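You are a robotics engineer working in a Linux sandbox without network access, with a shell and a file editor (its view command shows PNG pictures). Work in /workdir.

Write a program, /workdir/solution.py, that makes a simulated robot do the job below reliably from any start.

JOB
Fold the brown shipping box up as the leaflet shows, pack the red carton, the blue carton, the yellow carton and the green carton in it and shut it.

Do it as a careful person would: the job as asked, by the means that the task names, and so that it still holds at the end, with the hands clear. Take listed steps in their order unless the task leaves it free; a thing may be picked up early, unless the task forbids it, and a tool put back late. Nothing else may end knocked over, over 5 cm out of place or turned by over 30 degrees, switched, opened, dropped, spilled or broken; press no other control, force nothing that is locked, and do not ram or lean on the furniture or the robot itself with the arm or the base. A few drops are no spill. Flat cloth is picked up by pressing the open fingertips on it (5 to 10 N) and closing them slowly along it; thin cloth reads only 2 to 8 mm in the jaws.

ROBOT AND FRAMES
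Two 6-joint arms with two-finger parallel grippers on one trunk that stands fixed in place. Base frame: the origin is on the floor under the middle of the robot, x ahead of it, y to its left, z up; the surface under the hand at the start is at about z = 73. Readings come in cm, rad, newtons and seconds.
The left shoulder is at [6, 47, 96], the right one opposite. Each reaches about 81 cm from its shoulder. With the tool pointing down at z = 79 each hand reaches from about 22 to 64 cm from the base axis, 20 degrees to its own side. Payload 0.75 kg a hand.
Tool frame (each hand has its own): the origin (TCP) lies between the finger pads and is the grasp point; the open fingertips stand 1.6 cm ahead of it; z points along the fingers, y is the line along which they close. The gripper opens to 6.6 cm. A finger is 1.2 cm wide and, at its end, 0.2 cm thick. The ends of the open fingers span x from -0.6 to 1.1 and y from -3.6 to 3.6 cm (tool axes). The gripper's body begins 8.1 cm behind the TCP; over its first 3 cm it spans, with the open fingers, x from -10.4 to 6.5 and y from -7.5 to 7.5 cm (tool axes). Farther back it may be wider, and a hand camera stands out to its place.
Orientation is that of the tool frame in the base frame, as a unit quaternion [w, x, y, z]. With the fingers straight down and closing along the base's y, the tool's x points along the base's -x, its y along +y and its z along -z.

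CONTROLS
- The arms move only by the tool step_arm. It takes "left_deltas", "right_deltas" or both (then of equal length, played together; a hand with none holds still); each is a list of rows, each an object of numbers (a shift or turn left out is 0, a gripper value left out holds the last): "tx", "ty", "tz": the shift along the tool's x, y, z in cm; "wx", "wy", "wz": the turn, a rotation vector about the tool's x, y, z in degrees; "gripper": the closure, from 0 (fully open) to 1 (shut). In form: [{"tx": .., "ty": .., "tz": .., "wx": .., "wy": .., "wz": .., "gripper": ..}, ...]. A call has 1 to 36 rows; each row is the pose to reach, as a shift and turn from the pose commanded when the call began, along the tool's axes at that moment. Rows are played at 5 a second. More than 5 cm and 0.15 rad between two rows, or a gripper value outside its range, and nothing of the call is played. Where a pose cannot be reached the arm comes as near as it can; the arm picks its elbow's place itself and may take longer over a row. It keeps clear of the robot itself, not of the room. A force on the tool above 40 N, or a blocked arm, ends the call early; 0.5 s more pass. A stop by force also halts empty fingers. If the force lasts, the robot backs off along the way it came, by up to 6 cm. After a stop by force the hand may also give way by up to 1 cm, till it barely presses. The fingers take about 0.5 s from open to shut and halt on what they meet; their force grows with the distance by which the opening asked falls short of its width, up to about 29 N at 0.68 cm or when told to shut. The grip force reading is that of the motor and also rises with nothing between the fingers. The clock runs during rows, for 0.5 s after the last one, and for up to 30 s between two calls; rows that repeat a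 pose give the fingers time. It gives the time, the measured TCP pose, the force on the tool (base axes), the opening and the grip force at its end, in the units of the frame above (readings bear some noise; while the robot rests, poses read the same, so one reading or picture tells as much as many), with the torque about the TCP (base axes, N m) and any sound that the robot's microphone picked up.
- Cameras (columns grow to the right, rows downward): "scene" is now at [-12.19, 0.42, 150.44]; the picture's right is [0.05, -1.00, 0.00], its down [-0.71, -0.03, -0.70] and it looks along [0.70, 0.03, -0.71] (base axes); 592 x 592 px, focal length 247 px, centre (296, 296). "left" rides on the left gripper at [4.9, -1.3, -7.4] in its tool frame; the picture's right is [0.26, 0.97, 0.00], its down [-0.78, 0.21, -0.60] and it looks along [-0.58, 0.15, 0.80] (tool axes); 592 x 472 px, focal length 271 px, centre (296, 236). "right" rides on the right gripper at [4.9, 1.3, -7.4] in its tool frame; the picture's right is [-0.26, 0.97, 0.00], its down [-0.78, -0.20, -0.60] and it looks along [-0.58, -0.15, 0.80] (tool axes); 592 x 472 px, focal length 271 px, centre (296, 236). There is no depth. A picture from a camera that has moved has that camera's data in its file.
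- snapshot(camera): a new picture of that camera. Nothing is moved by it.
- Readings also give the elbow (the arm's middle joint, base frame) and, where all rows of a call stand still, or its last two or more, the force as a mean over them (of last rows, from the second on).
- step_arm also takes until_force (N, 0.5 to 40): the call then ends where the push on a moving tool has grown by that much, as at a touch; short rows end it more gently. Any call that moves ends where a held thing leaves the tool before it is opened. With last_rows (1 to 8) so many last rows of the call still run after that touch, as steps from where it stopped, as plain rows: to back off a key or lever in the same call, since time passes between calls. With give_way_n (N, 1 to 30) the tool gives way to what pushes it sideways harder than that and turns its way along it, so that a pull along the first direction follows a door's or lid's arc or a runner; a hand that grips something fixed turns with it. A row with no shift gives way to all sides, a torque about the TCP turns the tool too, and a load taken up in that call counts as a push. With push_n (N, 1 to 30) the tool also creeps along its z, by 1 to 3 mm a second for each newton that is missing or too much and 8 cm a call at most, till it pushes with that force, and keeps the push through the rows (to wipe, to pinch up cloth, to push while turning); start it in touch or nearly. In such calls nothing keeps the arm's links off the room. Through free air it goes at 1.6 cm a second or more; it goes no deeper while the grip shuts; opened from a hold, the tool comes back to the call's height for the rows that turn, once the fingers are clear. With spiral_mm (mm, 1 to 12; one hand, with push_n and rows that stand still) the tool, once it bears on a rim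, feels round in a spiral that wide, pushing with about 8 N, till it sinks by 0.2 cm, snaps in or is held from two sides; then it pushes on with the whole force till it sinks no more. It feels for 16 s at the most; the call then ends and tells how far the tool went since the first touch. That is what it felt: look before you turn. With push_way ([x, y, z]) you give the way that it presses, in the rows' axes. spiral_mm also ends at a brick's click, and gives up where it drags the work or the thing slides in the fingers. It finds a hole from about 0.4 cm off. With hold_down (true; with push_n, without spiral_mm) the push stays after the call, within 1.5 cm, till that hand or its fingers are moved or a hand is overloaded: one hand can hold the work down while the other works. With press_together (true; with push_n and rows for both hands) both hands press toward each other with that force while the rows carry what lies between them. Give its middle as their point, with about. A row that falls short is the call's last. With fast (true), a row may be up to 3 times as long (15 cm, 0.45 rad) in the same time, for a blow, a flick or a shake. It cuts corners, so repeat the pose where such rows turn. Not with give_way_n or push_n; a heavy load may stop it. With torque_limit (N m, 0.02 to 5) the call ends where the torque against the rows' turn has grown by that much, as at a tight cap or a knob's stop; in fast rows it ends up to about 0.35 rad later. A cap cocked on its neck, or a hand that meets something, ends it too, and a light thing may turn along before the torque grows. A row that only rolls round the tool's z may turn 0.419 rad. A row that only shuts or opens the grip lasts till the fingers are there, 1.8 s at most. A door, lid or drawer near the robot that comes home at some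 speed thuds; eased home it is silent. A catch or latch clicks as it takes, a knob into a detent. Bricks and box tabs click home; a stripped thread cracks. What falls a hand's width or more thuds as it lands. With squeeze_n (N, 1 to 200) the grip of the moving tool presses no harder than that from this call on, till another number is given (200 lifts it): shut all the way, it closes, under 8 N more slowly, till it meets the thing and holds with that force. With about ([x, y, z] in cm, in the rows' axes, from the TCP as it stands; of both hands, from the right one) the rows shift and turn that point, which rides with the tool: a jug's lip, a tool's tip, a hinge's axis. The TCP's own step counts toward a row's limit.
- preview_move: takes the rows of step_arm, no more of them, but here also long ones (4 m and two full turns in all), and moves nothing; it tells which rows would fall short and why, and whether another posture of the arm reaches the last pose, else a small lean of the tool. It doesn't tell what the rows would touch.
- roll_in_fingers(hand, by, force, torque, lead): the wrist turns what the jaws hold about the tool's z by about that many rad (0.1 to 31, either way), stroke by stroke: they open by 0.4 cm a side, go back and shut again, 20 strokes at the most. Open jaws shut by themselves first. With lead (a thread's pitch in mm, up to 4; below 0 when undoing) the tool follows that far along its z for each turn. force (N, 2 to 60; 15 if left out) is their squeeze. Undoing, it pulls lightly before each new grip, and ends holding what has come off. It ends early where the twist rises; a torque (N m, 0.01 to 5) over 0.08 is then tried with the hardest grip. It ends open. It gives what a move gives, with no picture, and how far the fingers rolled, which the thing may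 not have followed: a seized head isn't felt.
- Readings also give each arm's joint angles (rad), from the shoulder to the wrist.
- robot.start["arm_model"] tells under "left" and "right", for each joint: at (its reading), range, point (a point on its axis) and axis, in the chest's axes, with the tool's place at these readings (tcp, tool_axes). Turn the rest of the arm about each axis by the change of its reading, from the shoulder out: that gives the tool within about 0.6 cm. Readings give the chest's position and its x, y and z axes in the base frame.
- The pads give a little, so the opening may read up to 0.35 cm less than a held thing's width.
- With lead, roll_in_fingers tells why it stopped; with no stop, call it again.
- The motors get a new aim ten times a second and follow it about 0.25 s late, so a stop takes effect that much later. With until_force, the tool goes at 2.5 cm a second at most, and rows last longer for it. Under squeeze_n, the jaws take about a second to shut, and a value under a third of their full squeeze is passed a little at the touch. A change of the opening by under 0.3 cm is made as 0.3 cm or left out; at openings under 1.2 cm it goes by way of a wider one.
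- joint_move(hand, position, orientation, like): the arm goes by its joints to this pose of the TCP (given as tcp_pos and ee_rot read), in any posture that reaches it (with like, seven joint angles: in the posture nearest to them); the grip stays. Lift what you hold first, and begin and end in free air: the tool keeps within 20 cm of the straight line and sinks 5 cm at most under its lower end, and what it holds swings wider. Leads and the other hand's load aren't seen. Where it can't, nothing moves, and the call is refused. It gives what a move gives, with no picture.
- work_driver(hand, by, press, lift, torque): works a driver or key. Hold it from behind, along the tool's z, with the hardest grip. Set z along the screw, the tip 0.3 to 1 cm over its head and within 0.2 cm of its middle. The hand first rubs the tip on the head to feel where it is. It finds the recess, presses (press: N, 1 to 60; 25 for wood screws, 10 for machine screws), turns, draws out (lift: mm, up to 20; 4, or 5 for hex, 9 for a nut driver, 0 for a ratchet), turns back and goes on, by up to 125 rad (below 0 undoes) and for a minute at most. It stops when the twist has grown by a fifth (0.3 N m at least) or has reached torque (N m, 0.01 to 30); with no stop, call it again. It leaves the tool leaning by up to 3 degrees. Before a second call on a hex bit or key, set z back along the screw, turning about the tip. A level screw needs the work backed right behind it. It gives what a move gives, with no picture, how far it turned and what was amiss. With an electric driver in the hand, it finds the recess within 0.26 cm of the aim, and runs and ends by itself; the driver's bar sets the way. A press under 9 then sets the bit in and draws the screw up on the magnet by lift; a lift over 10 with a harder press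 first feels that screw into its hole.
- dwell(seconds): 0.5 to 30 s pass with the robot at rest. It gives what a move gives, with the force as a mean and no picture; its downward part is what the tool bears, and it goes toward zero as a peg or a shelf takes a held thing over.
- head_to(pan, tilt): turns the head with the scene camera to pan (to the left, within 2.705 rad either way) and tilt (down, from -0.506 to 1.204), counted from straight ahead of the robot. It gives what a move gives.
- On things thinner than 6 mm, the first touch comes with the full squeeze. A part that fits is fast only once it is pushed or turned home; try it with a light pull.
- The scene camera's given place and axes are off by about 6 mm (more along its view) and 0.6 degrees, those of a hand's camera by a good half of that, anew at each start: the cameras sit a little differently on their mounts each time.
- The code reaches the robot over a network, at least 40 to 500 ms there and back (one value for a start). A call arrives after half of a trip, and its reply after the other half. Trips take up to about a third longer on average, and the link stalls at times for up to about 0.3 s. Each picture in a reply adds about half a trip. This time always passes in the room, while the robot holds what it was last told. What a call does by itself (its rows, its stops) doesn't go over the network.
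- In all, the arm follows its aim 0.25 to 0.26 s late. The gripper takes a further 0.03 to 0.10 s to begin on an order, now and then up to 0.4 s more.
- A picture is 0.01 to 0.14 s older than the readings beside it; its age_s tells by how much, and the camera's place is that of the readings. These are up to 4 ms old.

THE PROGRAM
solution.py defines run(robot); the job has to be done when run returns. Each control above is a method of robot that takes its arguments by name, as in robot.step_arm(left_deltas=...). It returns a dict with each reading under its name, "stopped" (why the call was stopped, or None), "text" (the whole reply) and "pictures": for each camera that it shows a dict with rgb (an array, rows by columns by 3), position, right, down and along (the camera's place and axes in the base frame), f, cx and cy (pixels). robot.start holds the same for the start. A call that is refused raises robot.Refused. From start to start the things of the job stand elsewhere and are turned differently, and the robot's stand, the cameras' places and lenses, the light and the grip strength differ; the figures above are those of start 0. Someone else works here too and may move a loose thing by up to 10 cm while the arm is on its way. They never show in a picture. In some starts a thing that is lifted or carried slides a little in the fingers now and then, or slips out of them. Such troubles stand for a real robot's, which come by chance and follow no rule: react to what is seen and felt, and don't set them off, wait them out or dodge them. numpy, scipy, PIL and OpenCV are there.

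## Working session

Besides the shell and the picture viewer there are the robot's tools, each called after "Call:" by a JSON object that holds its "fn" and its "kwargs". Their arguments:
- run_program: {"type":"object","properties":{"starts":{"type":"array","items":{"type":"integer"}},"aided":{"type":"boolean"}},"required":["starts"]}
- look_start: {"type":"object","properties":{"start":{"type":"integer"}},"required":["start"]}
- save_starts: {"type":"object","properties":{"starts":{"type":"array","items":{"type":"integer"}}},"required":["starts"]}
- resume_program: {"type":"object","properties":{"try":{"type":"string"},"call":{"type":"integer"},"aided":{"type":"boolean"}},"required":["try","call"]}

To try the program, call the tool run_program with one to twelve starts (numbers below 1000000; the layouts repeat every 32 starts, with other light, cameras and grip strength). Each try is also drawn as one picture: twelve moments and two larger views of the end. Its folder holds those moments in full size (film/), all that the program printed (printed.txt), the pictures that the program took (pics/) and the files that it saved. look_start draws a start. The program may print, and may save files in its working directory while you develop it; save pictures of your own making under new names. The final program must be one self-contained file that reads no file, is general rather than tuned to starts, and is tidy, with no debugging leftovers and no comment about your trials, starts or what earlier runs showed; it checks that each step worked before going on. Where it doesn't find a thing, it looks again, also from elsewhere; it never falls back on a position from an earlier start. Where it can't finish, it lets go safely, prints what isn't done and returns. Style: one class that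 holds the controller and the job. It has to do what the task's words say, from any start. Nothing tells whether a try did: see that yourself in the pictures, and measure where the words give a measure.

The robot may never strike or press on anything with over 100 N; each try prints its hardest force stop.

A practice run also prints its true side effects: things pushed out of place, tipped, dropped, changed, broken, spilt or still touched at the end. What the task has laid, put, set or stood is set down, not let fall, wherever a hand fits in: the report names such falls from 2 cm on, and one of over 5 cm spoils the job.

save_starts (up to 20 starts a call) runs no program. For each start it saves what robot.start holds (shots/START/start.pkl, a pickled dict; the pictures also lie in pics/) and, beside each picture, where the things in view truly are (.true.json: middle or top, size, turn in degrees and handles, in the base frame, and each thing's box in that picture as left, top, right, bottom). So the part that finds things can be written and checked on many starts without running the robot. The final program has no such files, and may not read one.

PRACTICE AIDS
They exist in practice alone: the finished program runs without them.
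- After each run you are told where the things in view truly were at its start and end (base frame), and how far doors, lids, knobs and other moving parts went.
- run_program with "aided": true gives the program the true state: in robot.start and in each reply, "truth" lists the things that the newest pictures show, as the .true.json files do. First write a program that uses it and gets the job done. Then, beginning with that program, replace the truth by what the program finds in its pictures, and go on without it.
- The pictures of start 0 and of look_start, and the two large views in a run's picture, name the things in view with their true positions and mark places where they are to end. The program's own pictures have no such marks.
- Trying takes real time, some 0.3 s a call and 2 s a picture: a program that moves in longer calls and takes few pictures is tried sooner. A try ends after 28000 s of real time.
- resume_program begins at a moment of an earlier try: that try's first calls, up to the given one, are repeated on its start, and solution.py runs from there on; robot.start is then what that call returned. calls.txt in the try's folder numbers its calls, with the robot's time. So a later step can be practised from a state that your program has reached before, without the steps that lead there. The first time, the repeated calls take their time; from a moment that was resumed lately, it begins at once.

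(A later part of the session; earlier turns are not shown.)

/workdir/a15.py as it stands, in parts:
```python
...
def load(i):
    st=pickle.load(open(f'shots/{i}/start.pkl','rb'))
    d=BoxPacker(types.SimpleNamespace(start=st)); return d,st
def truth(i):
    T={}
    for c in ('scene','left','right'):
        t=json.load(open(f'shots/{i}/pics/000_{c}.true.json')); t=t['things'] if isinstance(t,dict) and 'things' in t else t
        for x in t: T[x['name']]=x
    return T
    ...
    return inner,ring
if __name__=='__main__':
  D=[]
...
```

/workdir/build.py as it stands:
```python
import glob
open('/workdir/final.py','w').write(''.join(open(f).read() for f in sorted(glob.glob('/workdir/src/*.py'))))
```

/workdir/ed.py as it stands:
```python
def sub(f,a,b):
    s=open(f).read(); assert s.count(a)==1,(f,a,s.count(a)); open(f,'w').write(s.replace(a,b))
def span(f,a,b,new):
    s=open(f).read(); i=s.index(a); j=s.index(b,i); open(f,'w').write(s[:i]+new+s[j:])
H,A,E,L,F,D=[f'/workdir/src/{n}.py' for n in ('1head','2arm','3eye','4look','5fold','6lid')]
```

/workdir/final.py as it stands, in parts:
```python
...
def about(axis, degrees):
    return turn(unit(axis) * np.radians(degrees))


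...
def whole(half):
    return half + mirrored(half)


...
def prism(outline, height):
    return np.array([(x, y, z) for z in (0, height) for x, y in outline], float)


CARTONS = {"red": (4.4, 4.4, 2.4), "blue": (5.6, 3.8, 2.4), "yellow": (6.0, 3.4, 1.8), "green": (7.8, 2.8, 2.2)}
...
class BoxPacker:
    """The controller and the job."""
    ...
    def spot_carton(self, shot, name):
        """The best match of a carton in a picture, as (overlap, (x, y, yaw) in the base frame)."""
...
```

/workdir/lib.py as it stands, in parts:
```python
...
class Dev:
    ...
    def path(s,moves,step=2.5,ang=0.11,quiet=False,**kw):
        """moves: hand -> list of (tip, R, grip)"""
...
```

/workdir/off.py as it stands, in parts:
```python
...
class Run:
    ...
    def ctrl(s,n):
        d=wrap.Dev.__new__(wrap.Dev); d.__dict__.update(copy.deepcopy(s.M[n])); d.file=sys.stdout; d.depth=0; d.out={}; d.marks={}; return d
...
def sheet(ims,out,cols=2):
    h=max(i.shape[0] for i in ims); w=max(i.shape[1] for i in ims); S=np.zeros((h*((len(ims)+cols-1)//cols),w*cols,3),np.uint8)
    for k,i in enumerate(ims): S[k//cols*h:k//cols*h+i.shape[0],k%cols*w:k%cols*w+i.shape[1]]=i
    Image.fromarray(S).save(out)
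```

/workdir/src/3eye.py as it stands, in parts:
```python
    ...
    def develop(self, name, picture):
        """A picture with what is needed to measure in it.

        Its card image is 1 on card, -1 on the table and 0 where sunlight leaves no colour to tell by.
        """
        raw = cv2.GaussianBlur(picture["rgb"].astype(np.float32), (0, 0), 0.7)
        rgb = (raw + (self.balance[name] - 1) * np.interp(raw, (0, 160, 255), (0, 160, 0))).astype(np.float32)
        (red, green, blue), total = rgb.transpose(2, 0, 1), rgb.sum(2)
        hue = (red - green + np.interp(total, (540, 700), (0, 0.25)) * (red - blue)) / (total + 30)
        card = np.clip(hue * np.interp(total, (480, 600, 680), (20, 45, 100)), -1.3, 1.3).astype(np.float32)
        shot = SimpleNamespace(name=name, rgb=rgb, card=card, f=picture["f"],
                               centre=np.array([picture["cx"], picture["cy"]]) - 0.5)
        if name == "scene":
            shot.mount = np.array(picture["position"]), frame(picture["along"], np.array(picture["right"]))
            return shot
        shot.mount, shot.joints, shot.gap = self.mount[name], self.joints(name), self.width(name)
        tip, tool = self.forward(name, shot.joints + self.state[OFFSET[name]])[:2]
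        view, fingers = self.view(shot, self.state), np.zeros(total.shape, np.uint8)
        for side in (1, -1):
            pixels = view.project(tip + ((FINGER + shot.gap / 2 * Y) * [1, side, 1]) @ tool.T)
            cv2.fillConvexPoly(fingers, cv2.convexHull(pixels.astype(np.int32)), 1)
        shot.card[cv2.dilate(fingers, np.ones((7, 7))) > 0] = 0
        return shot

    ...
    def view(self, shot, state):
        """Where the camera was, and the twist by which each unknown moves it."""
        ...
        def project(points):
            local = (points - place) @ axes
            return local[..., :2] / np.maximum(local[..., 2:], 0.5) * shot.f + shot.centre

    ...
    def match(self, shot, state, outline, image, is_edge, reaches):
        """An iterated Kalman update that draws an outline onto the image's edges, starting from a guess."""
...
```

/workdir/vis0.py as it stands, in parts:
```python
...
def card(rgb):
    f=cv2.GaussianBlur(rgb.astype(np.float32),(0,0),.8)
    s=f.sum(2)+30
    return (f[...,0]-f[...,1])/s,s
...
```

View /workdir/v.png

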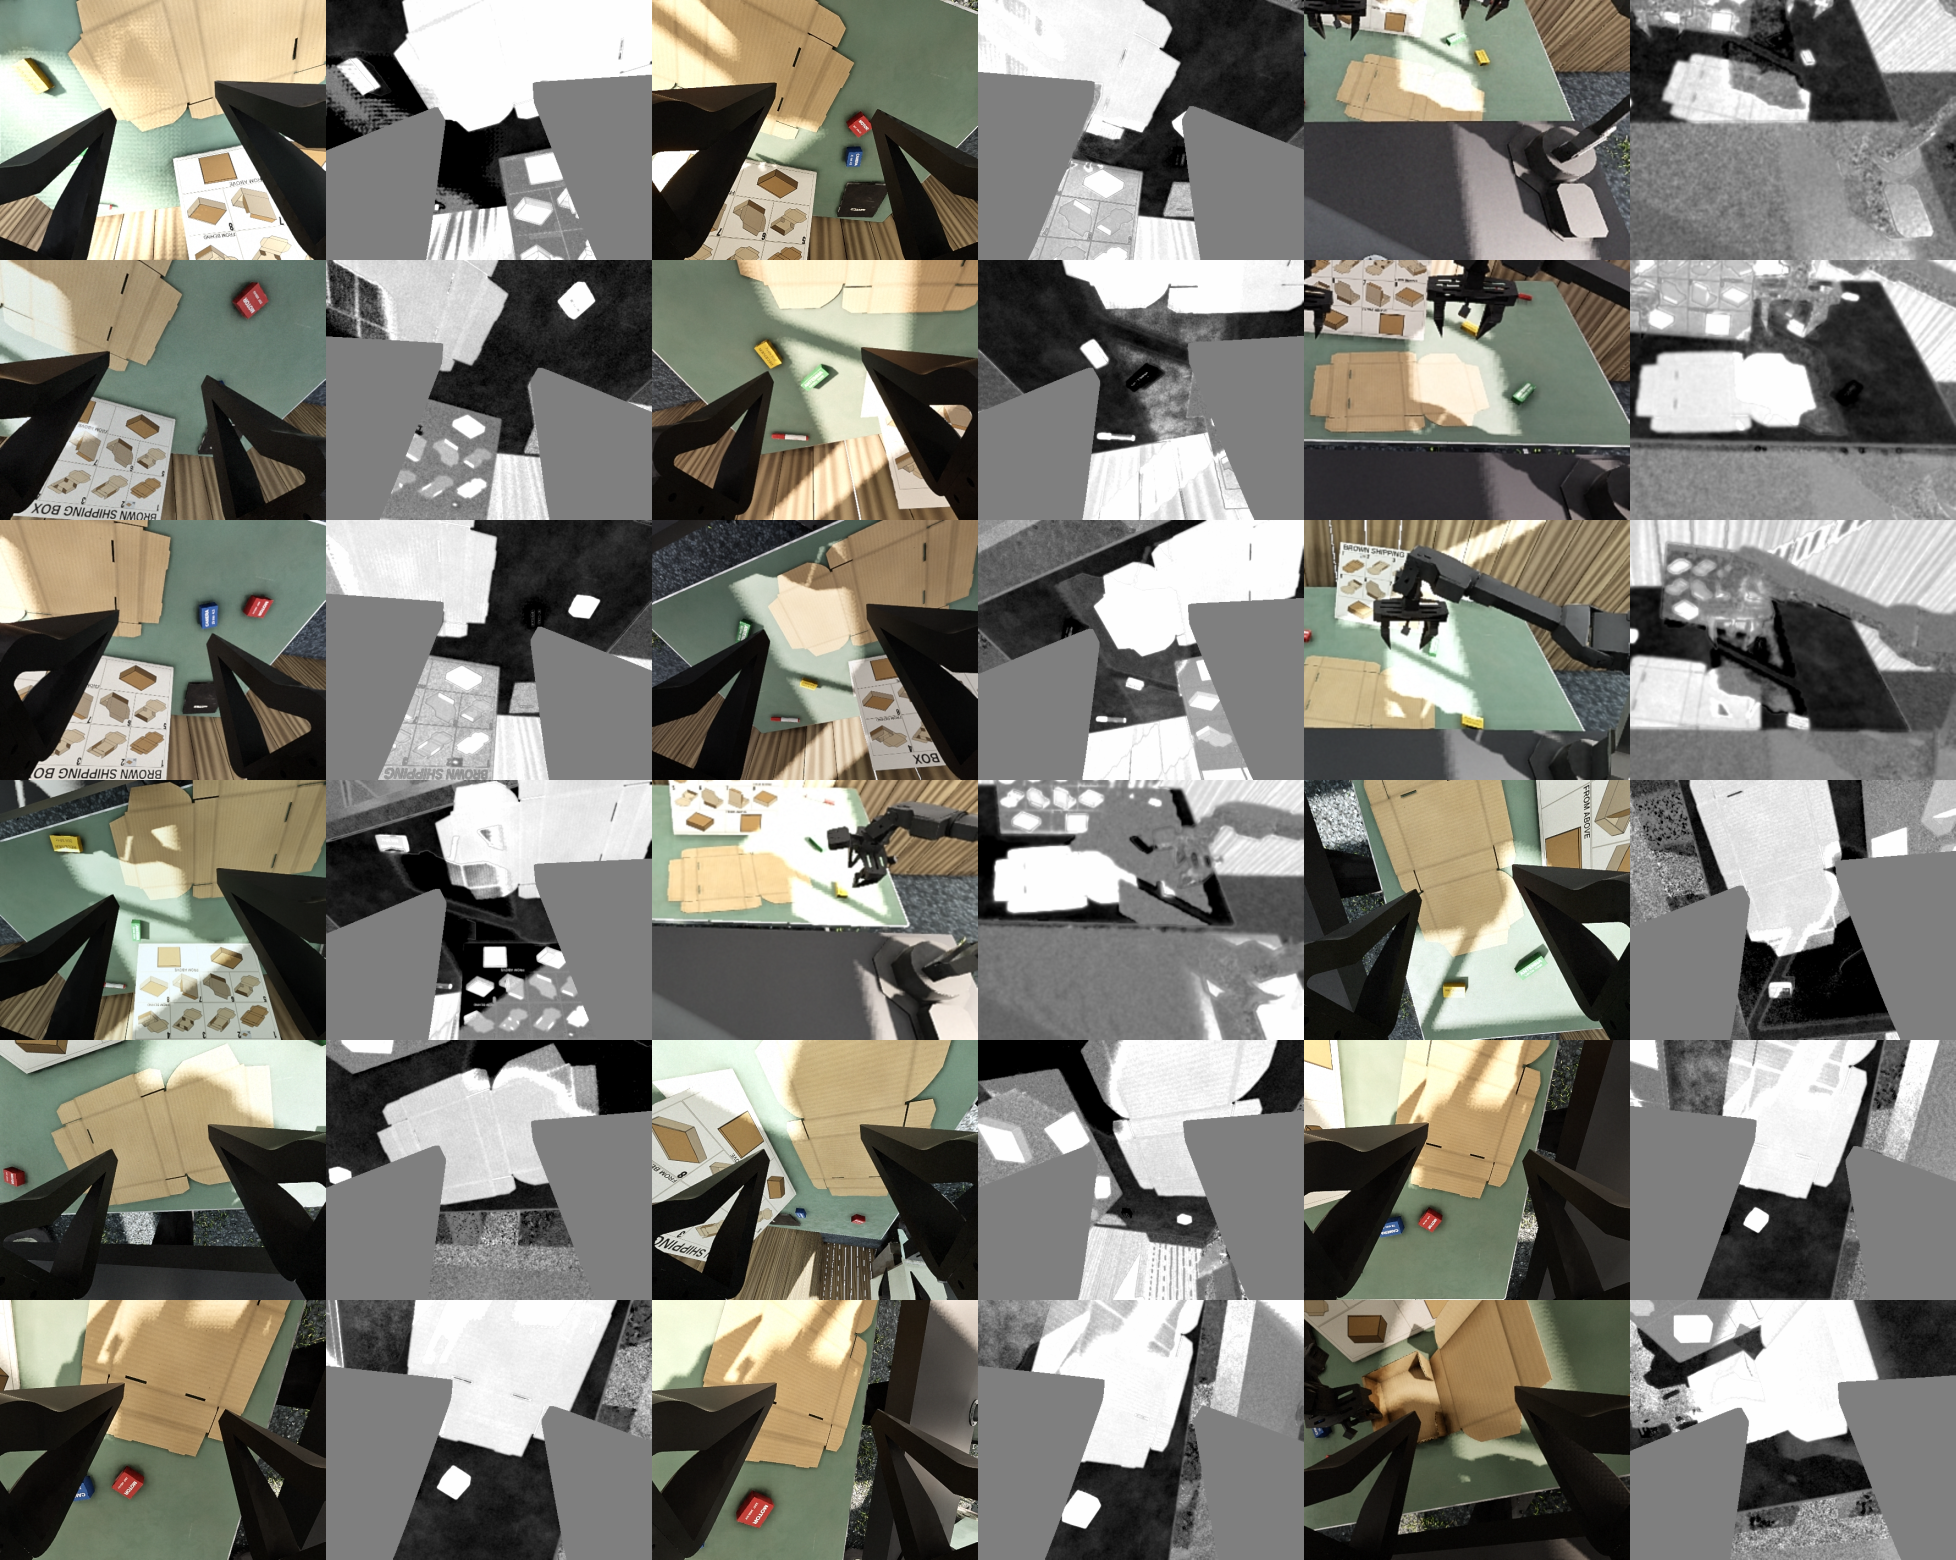

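```bash
cd /workdir && cat > e1.py <<'E'
from ed import *
sub(E,'''        shot = SimpleNamespace(name=name, rgb=rgb, card=card,''','''        card[(card < 0) & (raw[..., 0] > max(212, 0.96 * np.percentile(raw[..., 0], 99.9)))] = 0
        shot = SimpleNamespace(name=name, rgb=rgb, card=card,''')
E
python3 e1.py; python3 build.py; cat shots/1014/pics/000_scene.true.json | head -c 900; cat > a18.py <<'E'
from a15 import *
rows=[]
for i in list(range(32))+list(range(1000,1060)):
    d,st=load(i); T=truth(i); o=''
    for c in ('scene','left','right'):
        sh=d.develop(c,st['pictures'][c]); t=json.load(open(f'shots/{i}/pics/000_{c}.true.json')); t=t['things'] if isinstance(t,dict) and 'things' in t else t
        vis={x['name']:x for x in t}
        for n in CARTONS:
            ov,p=d.spot_carton(sh,n); x=vis.get(n+' carton'); tt=T.get(n+' carton')
            err=np.linalg.norm(p[:2]-tt['centre'][:2]) if p is not None and tt else np.nan
            rows.append((i,c,n,ov,err,x))
pickle.dump(rows,open('spots.pkl','wb'))
E
time python3 a18.py
```

```text
{"time_s": 0.0, "things": [{"name": "brown shipping box", "centre": [42.4, 2.3, 73.1], "size": [19.3, 16.3, 0.3], "yaw": -178.0, "tilt": 0, "foot_top_z": [73.0, 73.3], "box": [269, 283, 322, 332]}, {"name": "red carton", "centre": [41.9, 44.0, 74.2], "size": [4.4, 4.4, 2.4], "yaw": 2.0, "tilt": 0, "foot_top_z": [73.0, 75.4], "box": [157, 296, 176, 312]}, {"name": "brown shipping box inside", "top": [42.5, 2.1, 73.3], "size": [16.6, 12.6], "yaw": -178.0}, {"name": "blue carton", "centre": [46.2, 32.8, 74.2], "size": [5.6, 3.8, 2.4], "yaw": -158.0, "tilt": 0, "foot_top_z": [73.0, 75.4], "box": [196, 285, 211, 304]}, {"name": "yellow carton", "centre": [67.9, -30.0, 73.9], "size": [6.0, 3.4, 1.8], "yaw": -132.0, "tilt": 0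, "foot_top_z": [73.0, 74.8], "box": [372, 245, 389, 260]}, {"name": "green carton", "centre": [40.8, -40.7, 74.1], "size": [7.8, 2.8, 2.2], "yaw": -46.0, "tilt": 0, "foot_
real	0m30.691s
user	0m30.035s
sys	0m1.085s
```

```bash
cd /workdir && cat > a19.py <<'E'
from a15 import *
rows=pickle.load(open('spots.pkl','rb'))
ims=[]
for i,c,n,ov,err,x in rows:
    if ov>.66 and not err<(2.5 if c=='scene' else 6): print('false',i,c,n,round(ov,2),err)
    if x and ov<.78:
        l,t,r,b=x['box']; raw=np.array(Image.open(f'shots/{i}/pics/000_{c}.png').convert('RGB'))
        if min(l,t)<2 or r>589 or b>raw.shape[0]-3: continue
        crop=raw[t:b,l:r]
        if (crop.sum(2)<130).mean()>.12: continue
        m=max(r-l,b-t)//2+6; cx,cy=(l+r)//2,(t+b)//2
        im=cv2.resize(np.pad(raw,((60,60),(60,60),(0,0)))[cy-m+60:cy+m+60,cx-m+60:cx+m+60],(140,140),interpolation=cv2.INTER_CUBIC)
        cv2.putText(im,f'{i}{c[0]} {n[0]} {ov:.2f}',(2,12),0,.45,(255,0,255),1); ims.append(im)
print(len(ims)); sheet(ims,'v.png',12)
E
python3 a19.py
```

```text
Traceback (most recent call last):
  File "/workdir/a19.py", line 7, in <module>
    l,t,r,b=x['box']; raw=np.array(Image.open(f'shots/{i}/pics/000_{c}.png').convert('RGB'))
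            ~^^^^^^^
KeyError: 'box'
```

View /workdir/v.png

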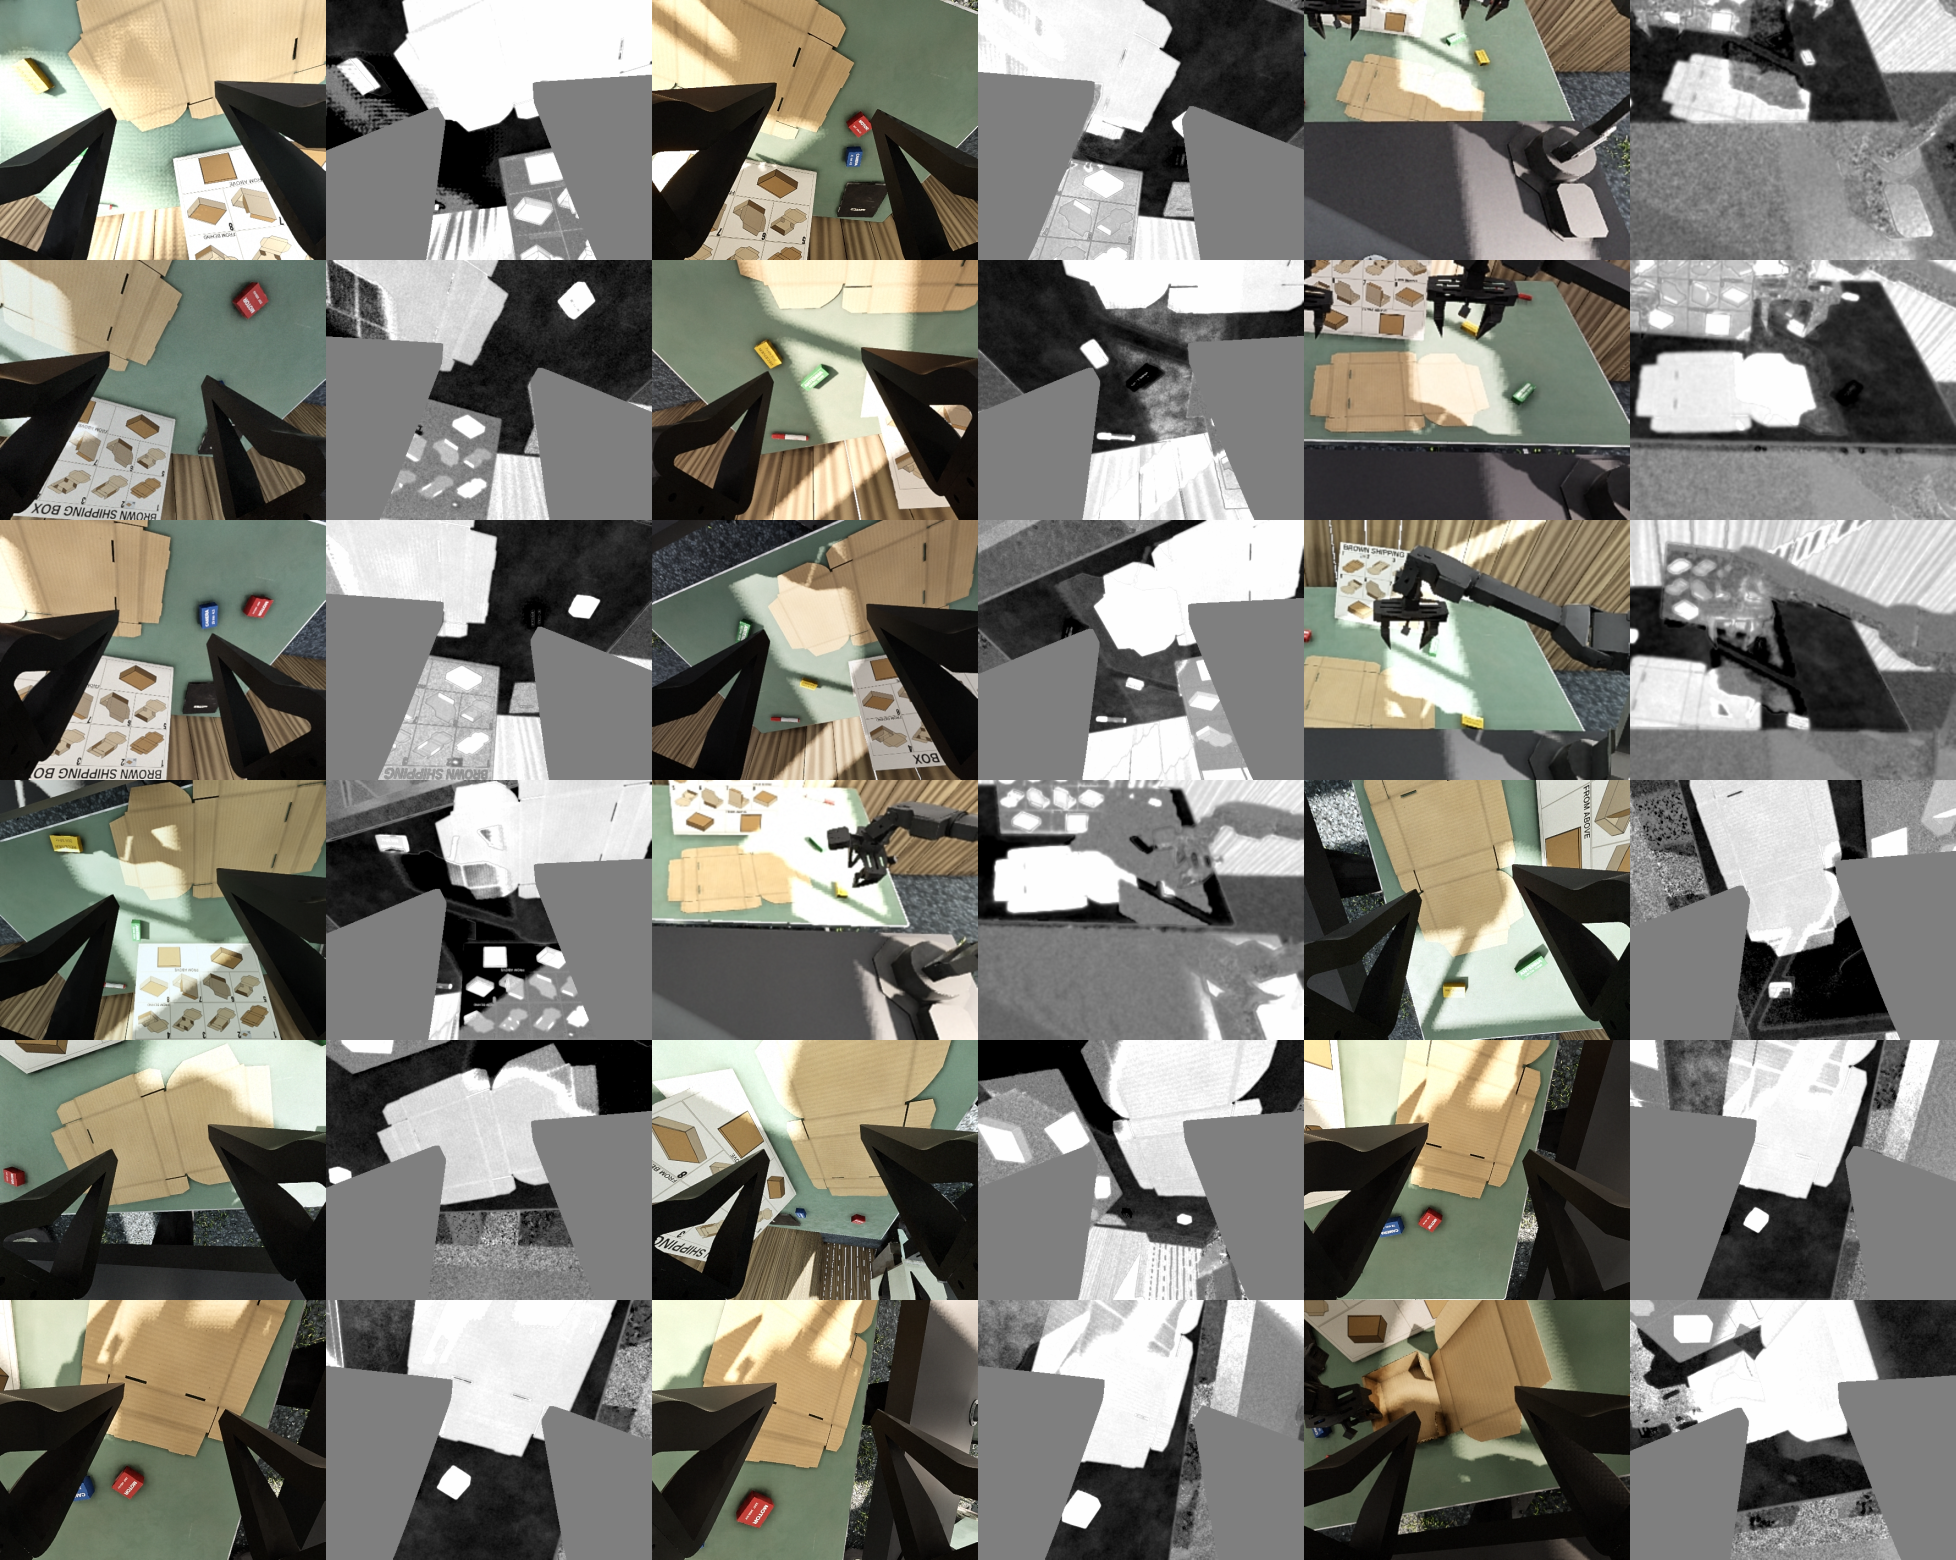

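```bash
cd /workdir && sed -i "s/if x and ov<.78:/if x and 'box' in x and ov<.78:/" a19.py && python3 a19.py
```

```text
false 12 scene blue 0.9 2.75999346466417
false 17 scene red 0.85 3.052845404221294
false 17 scene blue 0.84 3.6175870833046453
false 17 scene yellow 0.88 2.9804566875075196
false 22 scene yellow 0.68 2.5340338130821736
false 1012 scene blue 0.9 2.657848365004494
false 1012 scene green 0.7 2.5430993690464
false 1024 left blue 0.87 6.457499413380562
false 1028 scene red 0.93 3.541807211625266
false 1028 scene blue 0.91 3.5583341207693993
false 1028 scene yellow 0.89 2.7948913308388876
33
```

View /workdir/v.png

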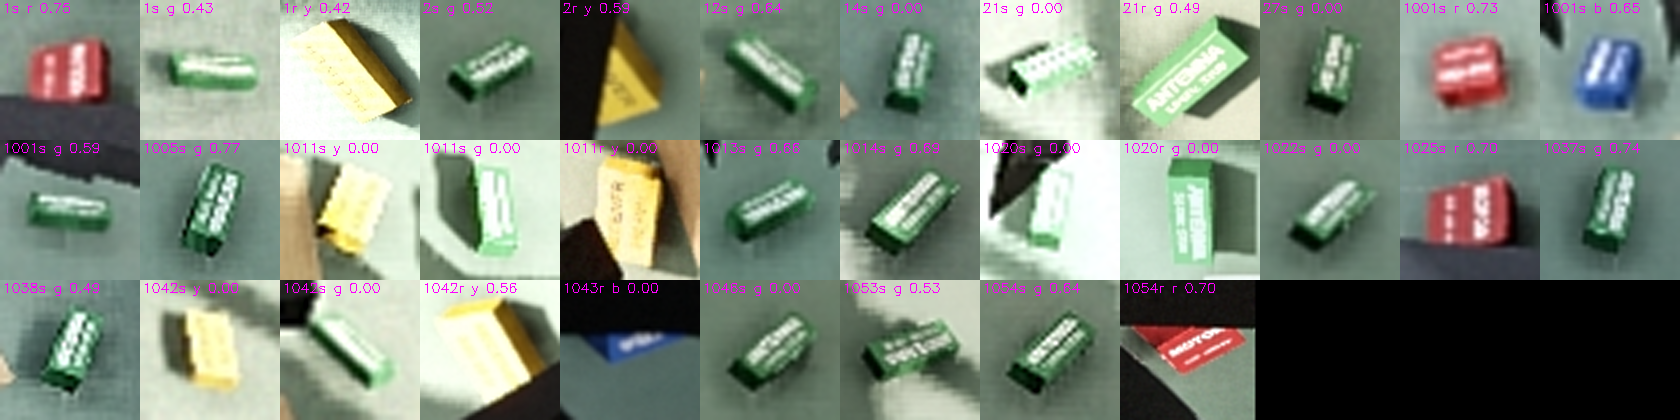

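```bash
cd /workdir && cat > a20.py <<'E'
from a15 import *
S=[]
for i in list(range(32))+list(range(1000,1060)):
    d,st=load(i)
    for c in ('left','right'):
        sh=d.develop(c,st['pictures'][c]); t=json.load(open(f'shots/{i}/pics/000_{c}.true.json'))['things']
        for x in t:
            if 'carton' in x['name'] and 'box' in x:
                l,tp,r,b=x['box']; w,h=(r-l)//5,(b-tp)//5; cx,cy=(l+r)//2,(tp+b)//2
                px=sh.rgb[max(0,cy-h):cy+h+1,max(0,cx-w):cx+w+1].reshape(-1,3); px=px[px.sum(1)>130]
                if len(px)>30: S.append((x['name'][:-7],f'{i}{c[0]}',px))
for n in CARTONS:
    L=[]
    for name,tag,px in S:
        if name==n:
            sat=px.max(1)-px.min(1); q=px[sat>=np.percentile(sat,50)]; L.append((np.median(q,0),tag))
    L.sort(key=lambda a:-a[0].min()); print(n,len(L),' '.join(f"{t}{c.astype(int)}" for c,t in L[:12]),'...',' '.join(f"{t}{c.astype(int)}" for c,t in L[-4:]))
R=Run('083_start50'); d,s=R.shot(25); print(s.rgb[400:412:3,250],s.rgb[330:350:5,415]); d,s=R.shot(21); print(s.rgb[374:394:4,284],s.rgb[335:360:5,405])
E
python3 a20.py
```

```text
red 91 1l[173  96  93] 14l[207  89  87] 1037l[207  86  85] 1001l[189  87  84] 1050l[215  87  83] 1013l[182  82  79] 1054r[207  83  79] 18l[192  82  78] 1023l[196  81  78] 1039l[187  79  78] 1058l[193  77  75] 0l[220  79  74] ... 1044l[136  45  44] 1000l[136  43  42] 8l[127  40  39] 1052l[147  41  38]
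blue 83 4l[ 99 146 207] 1l[ 86 127 193] 1050l[ 80 119 184] 1031l[ 79 111 159] 1023l[ 78 121 185] 1059l[ 76 115 178] 1037l[ 75 117 202] 1013l[ 75 109 156] 1039l[ 74 111 173] 24l[ 74 105 164] 1012l[ 73  96 150] 1036l[ 71 106 164] ... 1008l[ 40  70 121] 5l[ 39  65 112] 31l[ 38  61 106] 29l[32 53 92]
yellow 83 1042r[253 253 209] 1r[250 248 183] 1011r[251 237 167] 26r[237 226 121] 1038r[218 197  98] 1054r[253 230  95] 4r[231 216  94] 1036r[236 210  93] 1005r[239 210  91] 1057r[252 220  89] 1028r[235 212  88] 1050r[231 206  88] ... 9r[180 151  52] 1043r[179 146  51] 1017r[142 113  30] 1013r[96 73 19]
green 79 1r[203 243 207] 1020r[194 228 201] 1011r[187 221 190] 21r[185 231 186] 1057r[151 176 149] 1019r[147 203 157] 1014r[135 167 134] 4r[132 178 135] 1007r[130 164 129] 1047r[126 158 127] 1032r[125 153 126] 28r[123 152 126] ... 26r[ 51 106  61] 9r[50 95 57] 16r[40 82 49] 1025r[32 78 42]
[[236.21 239.28 233.63]
 [235.95 241.04 241.39]
 [237.61 240.88 241.84]
 [237.03 239.7  235.75]] [[ 31.76  67.66  31.77]
 [ 38.85  80.39  39.26]
 [128.44 176.4  130.29]
 [197.2  229.72 201.62]]
[[112.19  82.82  15.39]
 [251.26 253.62 242.66]
 [248.52 251.13 233.29]
 [248.89 253.3  250.1 ]
 [246.16 252.16 245.03]] [[ 38.69  77.85  35.7 ]
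 [202.5  238.77 207.54]
 [210.55 233.95 216.7 ]
 [198.11 230.79 201.74]
 [216.37 243.81 222.81]]
```

```bash
cd /workdir && grep -nE "green|@@|TROUBLE|==" runs/083_start53/log.txt | awk -F: '$1>1250' | cut -d: -f2- | sed -E 's/ +/ /g' | cut -c1-130 | head -90
```

```text
 green 0.54 [ 38.93 -40.94 138.21] true [37.4, -42.4, 74.1] 118.0 t0
 green 0.82 [ 38.29 -41.71 125.9 ] true [37.4, -42.4, 74.1] 118.0 t0
@@ 658 packing the green carton | err [0.08 0.17 0.21] bk=0/3
> move_carton green [34.4 -2.33] [-179.79 0.21] 0.3
 green 0.73 [ 38.01 -41.99 119.15] true [37.4, -42.4, 74.1] 118.0 t0
 green 0.56 [ 38.8 -41.3 133.05] true [37.4, -42.4, 74.1] 118.0 t0
 green 0.82 [ 38.13 -41.76 120.89] true [37.4, -42.4, 74.1] 118.0 t0
@@ 681 packing the green carton | err [0.09 0.18 0.21] bk=0/3
> move_carton green [34.4 -2.33] [-179.79 0.21] 0.3
 green 0.64 [ 37.99 -41.94 119.37] true [37.4, -42.4, 74.1] 118.0 t0
 green 0.55 [ 38.92 -40.94 138.58] true [37.4, -42.4, 74.1] 118.0 t0
 green 0.80 [ 38.28 -41.6 125.89] true [37.4, -42.4, 74.1] 118.0 t0
TROUBLE packing the green carton did not succeed ['pack_all', 'until', 'until']
 green 0.54 [ 38.93 -40.92 139.28] true [37.4, -42.4, 74.1] 118.0 t0
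 green 0.79 [ 38.11 -41.82 122.21] true [37.4, -42.4, 74.1] 118.0 t0
@@ 730 packing the cartons | err [0.25 0.31 0.2 ] bk=0/3
@@ 730 packing the green carton | err [0.25 0.31 0.2 ] bk=0/3
> move_carton green [34.56 -2.21] [-179.77 0.23] 0.3
 green 0.74 [ 38.08 -41.93 119.29] true [37.4, -42.4, 74.1] 118.0 t0
 green 0.53 [ 38.97 -40.97 138.85] true [37.4, -42.4, 74.1] 118.0 t0
 green 0.82 [ 38.16 -41.76 122.92] true [37.4, -42.4, 74.1] 118.0 t0
@@ 753 packing the green carton | err [0.25 0.3 0.23] bk=0/3
> move_carton green [34.56 -2.22] [-179.78 0.22] 0.3
 green 0.76 [ 38.02 -41.92 119.1 ] true [37.4, -42.4, 74.1] 118.0 t0
 green 0.95 [34.63 -2.16 0.17] true [34.4, -2.4, 74.4] -180.0 t0
 green 0.96 [34.67 -2.25 0.43] true [34.4, -2.4, 74.4] -180.0 t0
@@ 770 shutting the lid | err [0.25 0.3 0.22] bk=-0/3
== 770 shutting the lid t=1840 real 2663 | [ 37.8 0.5 180. ] t0 fr=89 top=88 in=91 bk=3 lid=-2 flap=66 nW=89? nfe=90? nbe=89 nwg=9
@@ 770 shutting the lid | err [0.25 0.3 0.22] bk=-0/3
@@ 803 shutting the lid | err [0.12 0.21 0.14] bk=39/42 lid=30/25 flap=75/66
 @@ 803 moving the box | err [0.12 0.21 0.14] bk=39/42 lid=30/25 flap=75/66
TROUBLE the box is not where it was ['<lambda>', 'tuck_lid', 'approach']
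@@ 826 shutting the lid | err [-0.01 0.23 0.22] flap=76/65 nwg=88/94 fwg=89/93
```

```bash
cd /workdir && cat > a21.py <<'E'
from a15 import *
# dataset of (controller, camera, picture, truths) in which cartons were looked for
import re
DS=[]
for run in sorted(glob.glob('runs/08[13]_start*')):
    name=os.path.basename(run); R=Run(name); n=0; want=[]
    for l in open(run+'/log.txt'):
        m=re.match(r'\s*#(\d+)',l)
        if m: n=int(m.group(1))
        if re.match(r'\s+(red|blue|yellow|green) \d',l) and n not in want: want.append(n)
    if name=='083_start50': want=[5,21,23,25,29]
    for n in want:
        if n not in R.files: continue
        d=R.ctrl(n-1)
        if name=='083_start50': d.state=R.ctrl(max(R.M)).state
        T={k[:-7]:v for k,v in R.O[n]['truth'].items() if 'carton' in k}
        d.file=None; DS.append((f'{name[9:]}#{n}',{k:v for k,v in d.__dict__.items() if k in('state','spread','mirror','model','mount','balance','reading','fore','rear')},R.O[n]['args']['camera'],R.files[n],T))
for i in list(range(32))+list(range(1000,1060)):
    d,st=load(i); d.reading={k:v for k,v in st.items() if k!='pictures'}
    for c in ('scene','left','right'):
        T={x['name'][:-7]:x for x in json.load(open(f'shots/{i}/pics/000_{c}.true.json'))['things'] if 'carton' in x['name']}
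        DS.append((f's{i}',{k:v for k,v in d.__dict__.items() if k in('state','spread','mirror','model','mount','balance','reading','fore','rear')},c,f'shots/{i}/pics/000_{c}.png',T))
pickle.dump(DS,open('cartons.pkl','wb')); print(len(DS))
E
python3 a21.py; cat > a22.py <<'E'
from off import *
from multiprocessing import Pool
DS=pickle.load(open('cartons.pkl','rb'))
def get(k):
    tag,dd,cam,f,T=DS[k]; d=BoxPacker.__new__(BoxPacker); d.__dict__.update(dd)
    p=json.load(open(f[:-3]+'json')); p['rgb']=np.array(Image.open(f).convert('RGB')); sh=d.develop(cam,p); sh.raw=p['rgb']; return tag,d,sh,T
def one(k):
    tag,d,sh,T=get(k); out=[]
    for n in CARTONS:
        ov,p=d.spot_carton(sh,n); t=T.get(n); e=np.full(3,np.nan); vis=False
        if t and p is not None: e=p-[*t['centre'][:2],t['yaw']]; per=90 if n=='red' else 180; e[2]=(e[2]+per/2)%per-per/2
        if t and 'box' in t:
            l,tp,r,b=t['box']; vis=min(l,tp)>1 and r<590 and b<sh.raw.shape[0]-2 and (sh.raw[tp:b,l:r].sum(2)<110).mean()<.1
        out.append((k,tag,sh.name,n,ov,e,vis,t,p))
    return out
if __name__=='__main__':
    cv2.setNumThreads(1)
    rows=sum(Pool(2).map(one,range(len(DS)),20),[]); pickle.dump(rows,open('spots.pkl','wb'))
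    for cam in ('scene','hand'):
        for n in CARTONS:
            r=[x for x in rows if (x[2]=='scene')==(cam=='scene') and x[3]==n and x[6]]; ov=np.array([x[4] for x in r]); e=np.array([x[5] for x in r if x[4]>.72 and x[1][0]!='s'])
            print(cam,n,len(r),'miss',(ov<.72).sum(),'ov',np.percentile(ov,[5,20,50]),'err',np.percentile(np.hypot(e[:,0],e[:,1]),[50,95,100]),'yaw',np.percentile(abs(e[:,2]),[50,95,100]))
    print('false',[(x[1],x[2],x[3],round(x[4],2),x[8].round(0)[:2].tolist()) for x in rows if x[4]>.6 and not np.hypot(*x[5][:2])<(7 if x[1][0]=='s' else 2.5)])
    ims=[]
    for k,tag,cam,n,ov,e,vis,t,p in rows:
        if vis and ov<(.72 if cam=='scene' else .8):
            l,tp,r,b=t['box']; raw=np.array(Image.open(DS[k][3]).convert('RGB')); m=max(r-l,b-tp)//2+6; cx,cy=(l+r)//2,(tp+b)//2
            im=cv2.resize(np.pad(raw,((160,160),(160,160),(0,0)))[cy-m+160:cy+m+160,cx-m+160:cx+m+160],(130,130),interpolation=cv2.INTER_CUBIC)
            cv2.putText(im,f'{tag}{cam[0]} {n[0]} {ov:.2f}',(1,11),0,.4,(255,0,255),1); ims.append(im)
    print(len(ims)); sheet(ims[:96],'v.png',12)
E
time python3 a22.py
```

```text
620Traceback (most recent call last):
  File "/workdir/a22.py", line 22, in <module>
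    print(cam,n,len(r),'miss',(ov<.72).sum(),'ov',np.percentile(ov,[5,20,50]),'err',np.percentile(np.hypot(e[:,0],e[:,1]),[50,95,100]),'yaw',np.percentile(abs(e[:,2]),[50,95,100]))
                                                                                                           ~^^^^^
IndexError: too many indices for array: array is 1-dimensional, but 2 were indexed

real	0m43.604s
user	1m18.483s
sys	0m4.159s
```

```bash
cd /workdir && python3 - <<'E'
from ed import *
sub('a22.py',"""        if t and 'box' in t:
""","""        if t and 'box' not in t and tag[0]!='s' and t['centre'][2]<75:
            L_,W_,H_=CARTONS[n]; px=d.view(sh,d.state).project(prism(whole([(L_/2,-W_/2),(L_/2,W_/2)]),H_)@about(Z,t['yaw']).T+t['centre']-H_/2*Z)
            t['box']=[*px.min(0).astype(int),*px.max(0).astype(int)+1]
        if t and 'box' in t:
""")
E
time python3 a22.py
```

```text
scene red 18 miss 3 ov [0.7  0.72 0.86] err [0.64 0.77 0.79] yaw [8.41 8.95 8.96]
scene blue 10 miss 2 ov [0.53 0.79 0.88] err [0.76 0.76 0.76] yaw [2.86 2.86 2.86]
scene yellow 93 miss 3 ov [0.81 0.85 0.88] err [0.6  1.12 1.19] yaw [1.21 5.97 9.29]Traceback (most recent call last):
  File "/workdir/a22.py", line 25, in <module>
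    print(cam,n,len(r),'miss',(ov<.72).sum(),'ov',np.percentile(ov,[5,20,50]),'err',np.percentile(np.hypot(e[:,0],e[:,1]),[50,95,100]),'yaw',np.percentile(abs(e[:,2]),[50,95,100]))
                                                                                                           ~^^^^^
IndexError: too many indices for array: array is 1-dimensional, but 2 were indexed

real	0m39.383s
user	1m12.834s
sys	0m3.781s
```

```bash
cd /workdir && python3 - <<'E'
from ed import *
sub('a22.py',"(sh.raw[tp:b,l:r].sum(2)<110).mean()<.1","((np.ptp(sh.rgb[tp:b,l:r],axis=2)<9)&(sh.rgb[tp:b,l:r].max(2)<75)).mean()<.06")
sub('a22.py',"if x[4]>.72 and x[1][0]!='s'])","if x[4]>.72 and x[1][0]!='s']+[np.zeros(3)])")
E
time python3 a22.py
```

```text
scene red 96 miss 6 ov [0.71 0.82 0.87] err [0.36 0.95 0.99] yaw [ 5.42 12.31 12.51]
scene blue 100 miss 9 ov [0.68 0.79 0.88] err [0.65 1.13 1.18] yaw [ 2.53  8.84 14.92]
scene yellow 114 miss 4 ov [0.8  0.86 0.89] err [0.59 0.92 1.19] yaw [1.17 4.81 9.29]
scene green 95 miss 80 ov [0.   0.   0.59] err [0. 0. 0.] yaw [0. 0. 0.]
hand red 116 miss 3 ov [0.86 0.92 0.95] err [0.41 0.99 1.08] yaw [0.63 3.32 9.63]
hand blue 114 miss 2 ov [0.87 0.92 0.95] err [0.4  0.89 1.02] yaw [0.47 1.41 1.62]
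hand yellow 191 miss 9 ov [0.73 0.86 0.91] err [0.41 0.89 2.02] yaw [ 0.79  4.22 22.88]
hand green 170 miss 24 ov [0.53 0.78 0.93] err [0.47 0.99 1.19] yaw [0.61 4.13 7.9 ]
false []
159
real	0m40.968s
user	1m12.596s
sys	0m3.758s
```

```bash
cd /workdir && cat > a23.py <<'E'
from a22 import *
rows=pickle.load(open('spots.pkl','rb'))
P={n:[] for n in CARTONS}; TB=[]; CD=[]
for k,tag,cam,n,ov,e,vis,t,p in rows:
    if not vis or cam=='scene' or n not in('green','yellow'): continue
    _,d,sh,T=get(k); L_,W_,H_=CARTONS[n]
    if tag[0]=='s':
        l,tp,r,b=t['box']; px=d.view(sh,d.state).project(prism(whole([(L_/2,-W_/2),(L_/2,W_/2)]),H_)@about(Z,t['yaw']).T+t['centre']-H_/2*Z); px+=np.array([l+r,tp+b])/2-(px.min(0)+px.max(0))/2
    else:
        c=p if ov>.85 else [*t['centre'][:2],t['yaw']]
        px=d.view(sh,d.state).project(prism(whole([(L_/2,-W_/2),(L_/2,W_/2)]),H_)@about(Z,c[2]).T+[c[0],c[1],TABLE])
    m=np.zeros(sh.card.shape,np.uint8); cv2.fillConvexPoly(m,cv2.convexHull(px.astype(np.int32)),1)
    kk=max(5,int(np.sqrt(m.sum())/4)); a=cv2.erode(m,np.ones((kk,kk)))>0; b=(cv2.dilate(m,np.ones((5*kk,5*kk)))>0)&~(cv2.dilate(m,np.ones((2*kk,2*kk)))>0)
    P[n].append((tag,sh.rgb[a])); TB.append((tag,sh.rgb[b&(sh.card<-.3)])); CD.append((tag,sh.rgb[sh.card>.5][::20]))
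pickle.dump((P,TB,CD),open('px.pkl','wb'))
E
python3 a23.py; cat > a24.py <<'E'
import pickle,numpy as np
np.set_printoptions(precision=0,suppress=True,linewidth=200)
P,TB,CD=pickle.load(open('px.pkl','rb'))
def tab(L,f,key,q,title):
    print(title)
    for lo in range(20,255,25):
        v=[np.percentile(f(*px[m].T),q) for t,px in L for m in [(key(*px.T)>=lo)&(key(*px.T)<lo+25)] if m.sum()>25]
        if v: print('  ',lo,len(v),np.percentile(v,[0,3,20,50,80,97,100]))
G=lambda r,g,b:g
tab(P['green'],lambda r,g,b:np.minimum(g-r,g-b+4),G,60,'green min(g-r,g-b)')
tab(TB,lambda r,g,b:np.minimum(g-r,g-b+4),G,90,'table')
R=lambda r,g,b:r
tab(P['yellow'],lambda r,g,b:g-b,R,50,'yellow g-b')
tab(CD,lambda r,g,b:g-b,R,80,'card g-b')
tab(P['yellow'],lambda r,g,b:2*g-b-r,R,50,'yellow 2g-r-b')
tab(CD,lambda r,g,b:2*g-b-r,R,80,'card 2g-r-b')
E
python3 a24.py
```

```text
green min(g-r,g-b)
   20 46 [ 1.  7. 21. 25. 27. 28. 29.]
   45 51 [26. 27. 31. 33. 34. 37. 38.]
   70 63 [14. 33. 37. 39. 42. 45. 49.]
   95 110 [16. 32. 40. 44. 47. 49. 50.]
   120 139 [ 8. 18. 27. 42. 51. 54. 57.]
   145 146 [-2. 11. 19. 27. 37. 55. 64.]
   170 162 [-10.   2.  12.  21.  31.  55.  66.]
   195 140 [-2.  4.  9. 15. 24. 48. 58.]
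   220 103 [-11.   1.   6.  11.  18.  37.  50.]
   245 40 [-2. -1.  3.  9. 14. 16. 20.]
table
   20 47 [-13. -10.  -9.   4.  15.  26.  27.]
   45 80 [-42. -35.  -9.  12.  20.  30.  32.]
   70 206 [-58. -50.  14.  16.  18.  38.  45.]
   95 311 [-64. -36.  17.  18.  20.  47.  52.]
   120 273 [-54.   8.  18.  20.  22.  50.  55.]
   145 141 [-42.  10.  16.  22.  24.  50.  68.]
   170 74 [-43. -14.  12.  15.  23.  44.  58.]
   195 63 [ 5.  8. 10. 14. 19. 27. 35.]
   220 42 [ 7.  7. 10. 14. 17. 23. 24.]
   245 5 [10. 10. 10. 13. 19. 20. 20.]
yellow g-b
   20 5 [ 5.  6. 11. 16. 27. 38. 40.]
   45 25 [20. 21. 25. 32. 39. 43. 43.]
   70 51 [ 4. 12. 43. 48. 53. 56. 57.]
   95 83 [ 4. 18. 60. 64. 67. 69. 74.]
   120 107 [21. 60. 72. 76. 80. 82. 83.]
   145 144 [42. 69. 83. 87. 91. 94. 96.]
   170 176 [ 71.  86.  93.  98. 101. 104. 106.]
   195 158 [ 67.  79. 105. 109. 112. 116. 118.]
   220 83 [  4.  47. 113. 119. 123. 127. 131.]
   245 20 [  2.   8.  56. 128. 135. 136. 136.]
card g-b
   20 142 [ 1.  1. 10. 13. 14. 15. 20.]
   45 261 [13. 14. 16. 18. 20. 29. 37.]
   70 320 [17. 18. 21. 22. 25. 38. 47.]
   95 327 [20. 21. 25. 27. 31. 48. 68.]
   120 329 [24. 26. 30. 34. 38. 70. 85.]
   145 321 [ 4. 32. 36. 38. 42. 91. 96.]
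   170 321 [ 11.  36.  39.  42.  89. 106. 109.]
   195 272 [  6.  10.  41.  49. 114. 120. 124.]
   220 160 [  3.   7.  27.  43. 122. 129. 135.]
   245 65 [  6.  15.  26.  32.  42. 138. 138.]
yellow 2g-r-b
   20 5 [ 2.  2.  4. 14. 28. 60. 66.]
   45 25 [ 3.  3.  9. 19. 23. 46. 86.]
   70 51 [-3.  3. 19. 28. 32. 34. 37.]
   95 83 [-3. 19. 32. 38. 43. 47. 49.]
   120 107 [ 7. 33. 41. 49. 55. 59. 59.]
   145 144 [ 8. 42. 52. 58. 64. 70. 73.]
   170 176 [45. 51. 63. 68. 74. 79. 84.]
   195 158 [ 50.  58.  75.  81.  86.  92. 100.]
   220 83 [  7.  40.  68.  90.  97. 103. 106.]
   245 20 [  5.  11.  48.  92. 102. 115. 116.]
card 2g-r-b
   20 142 [-2. -2.  1.  2.  3.  5. 13.]
   45 261 [ 0.  1.  3.  4.  6. 15. 21.]
   70 320 [ 0.  2.  4.  5.  7. 20. 28.]
   95 327 [ 1.  3.  5.  7.  9. 23. 47.]
   120 329 [ 0.  5.  6.  9. 11. 45. 57.]
   145 321 [-77.   5.   8.  12.  15.  64.  70.]
   170 321 [-4.  4. 11. 15. 62. 78. 82.]
   195 272 [-11.  -0.  13.  27.  85.  95. 105.]
   220 160 [-14.  -6.  10.  21.  93. 102. 108.]
   245 65 [ -5.   0.  11.  18.  31. 108. 120.]
```

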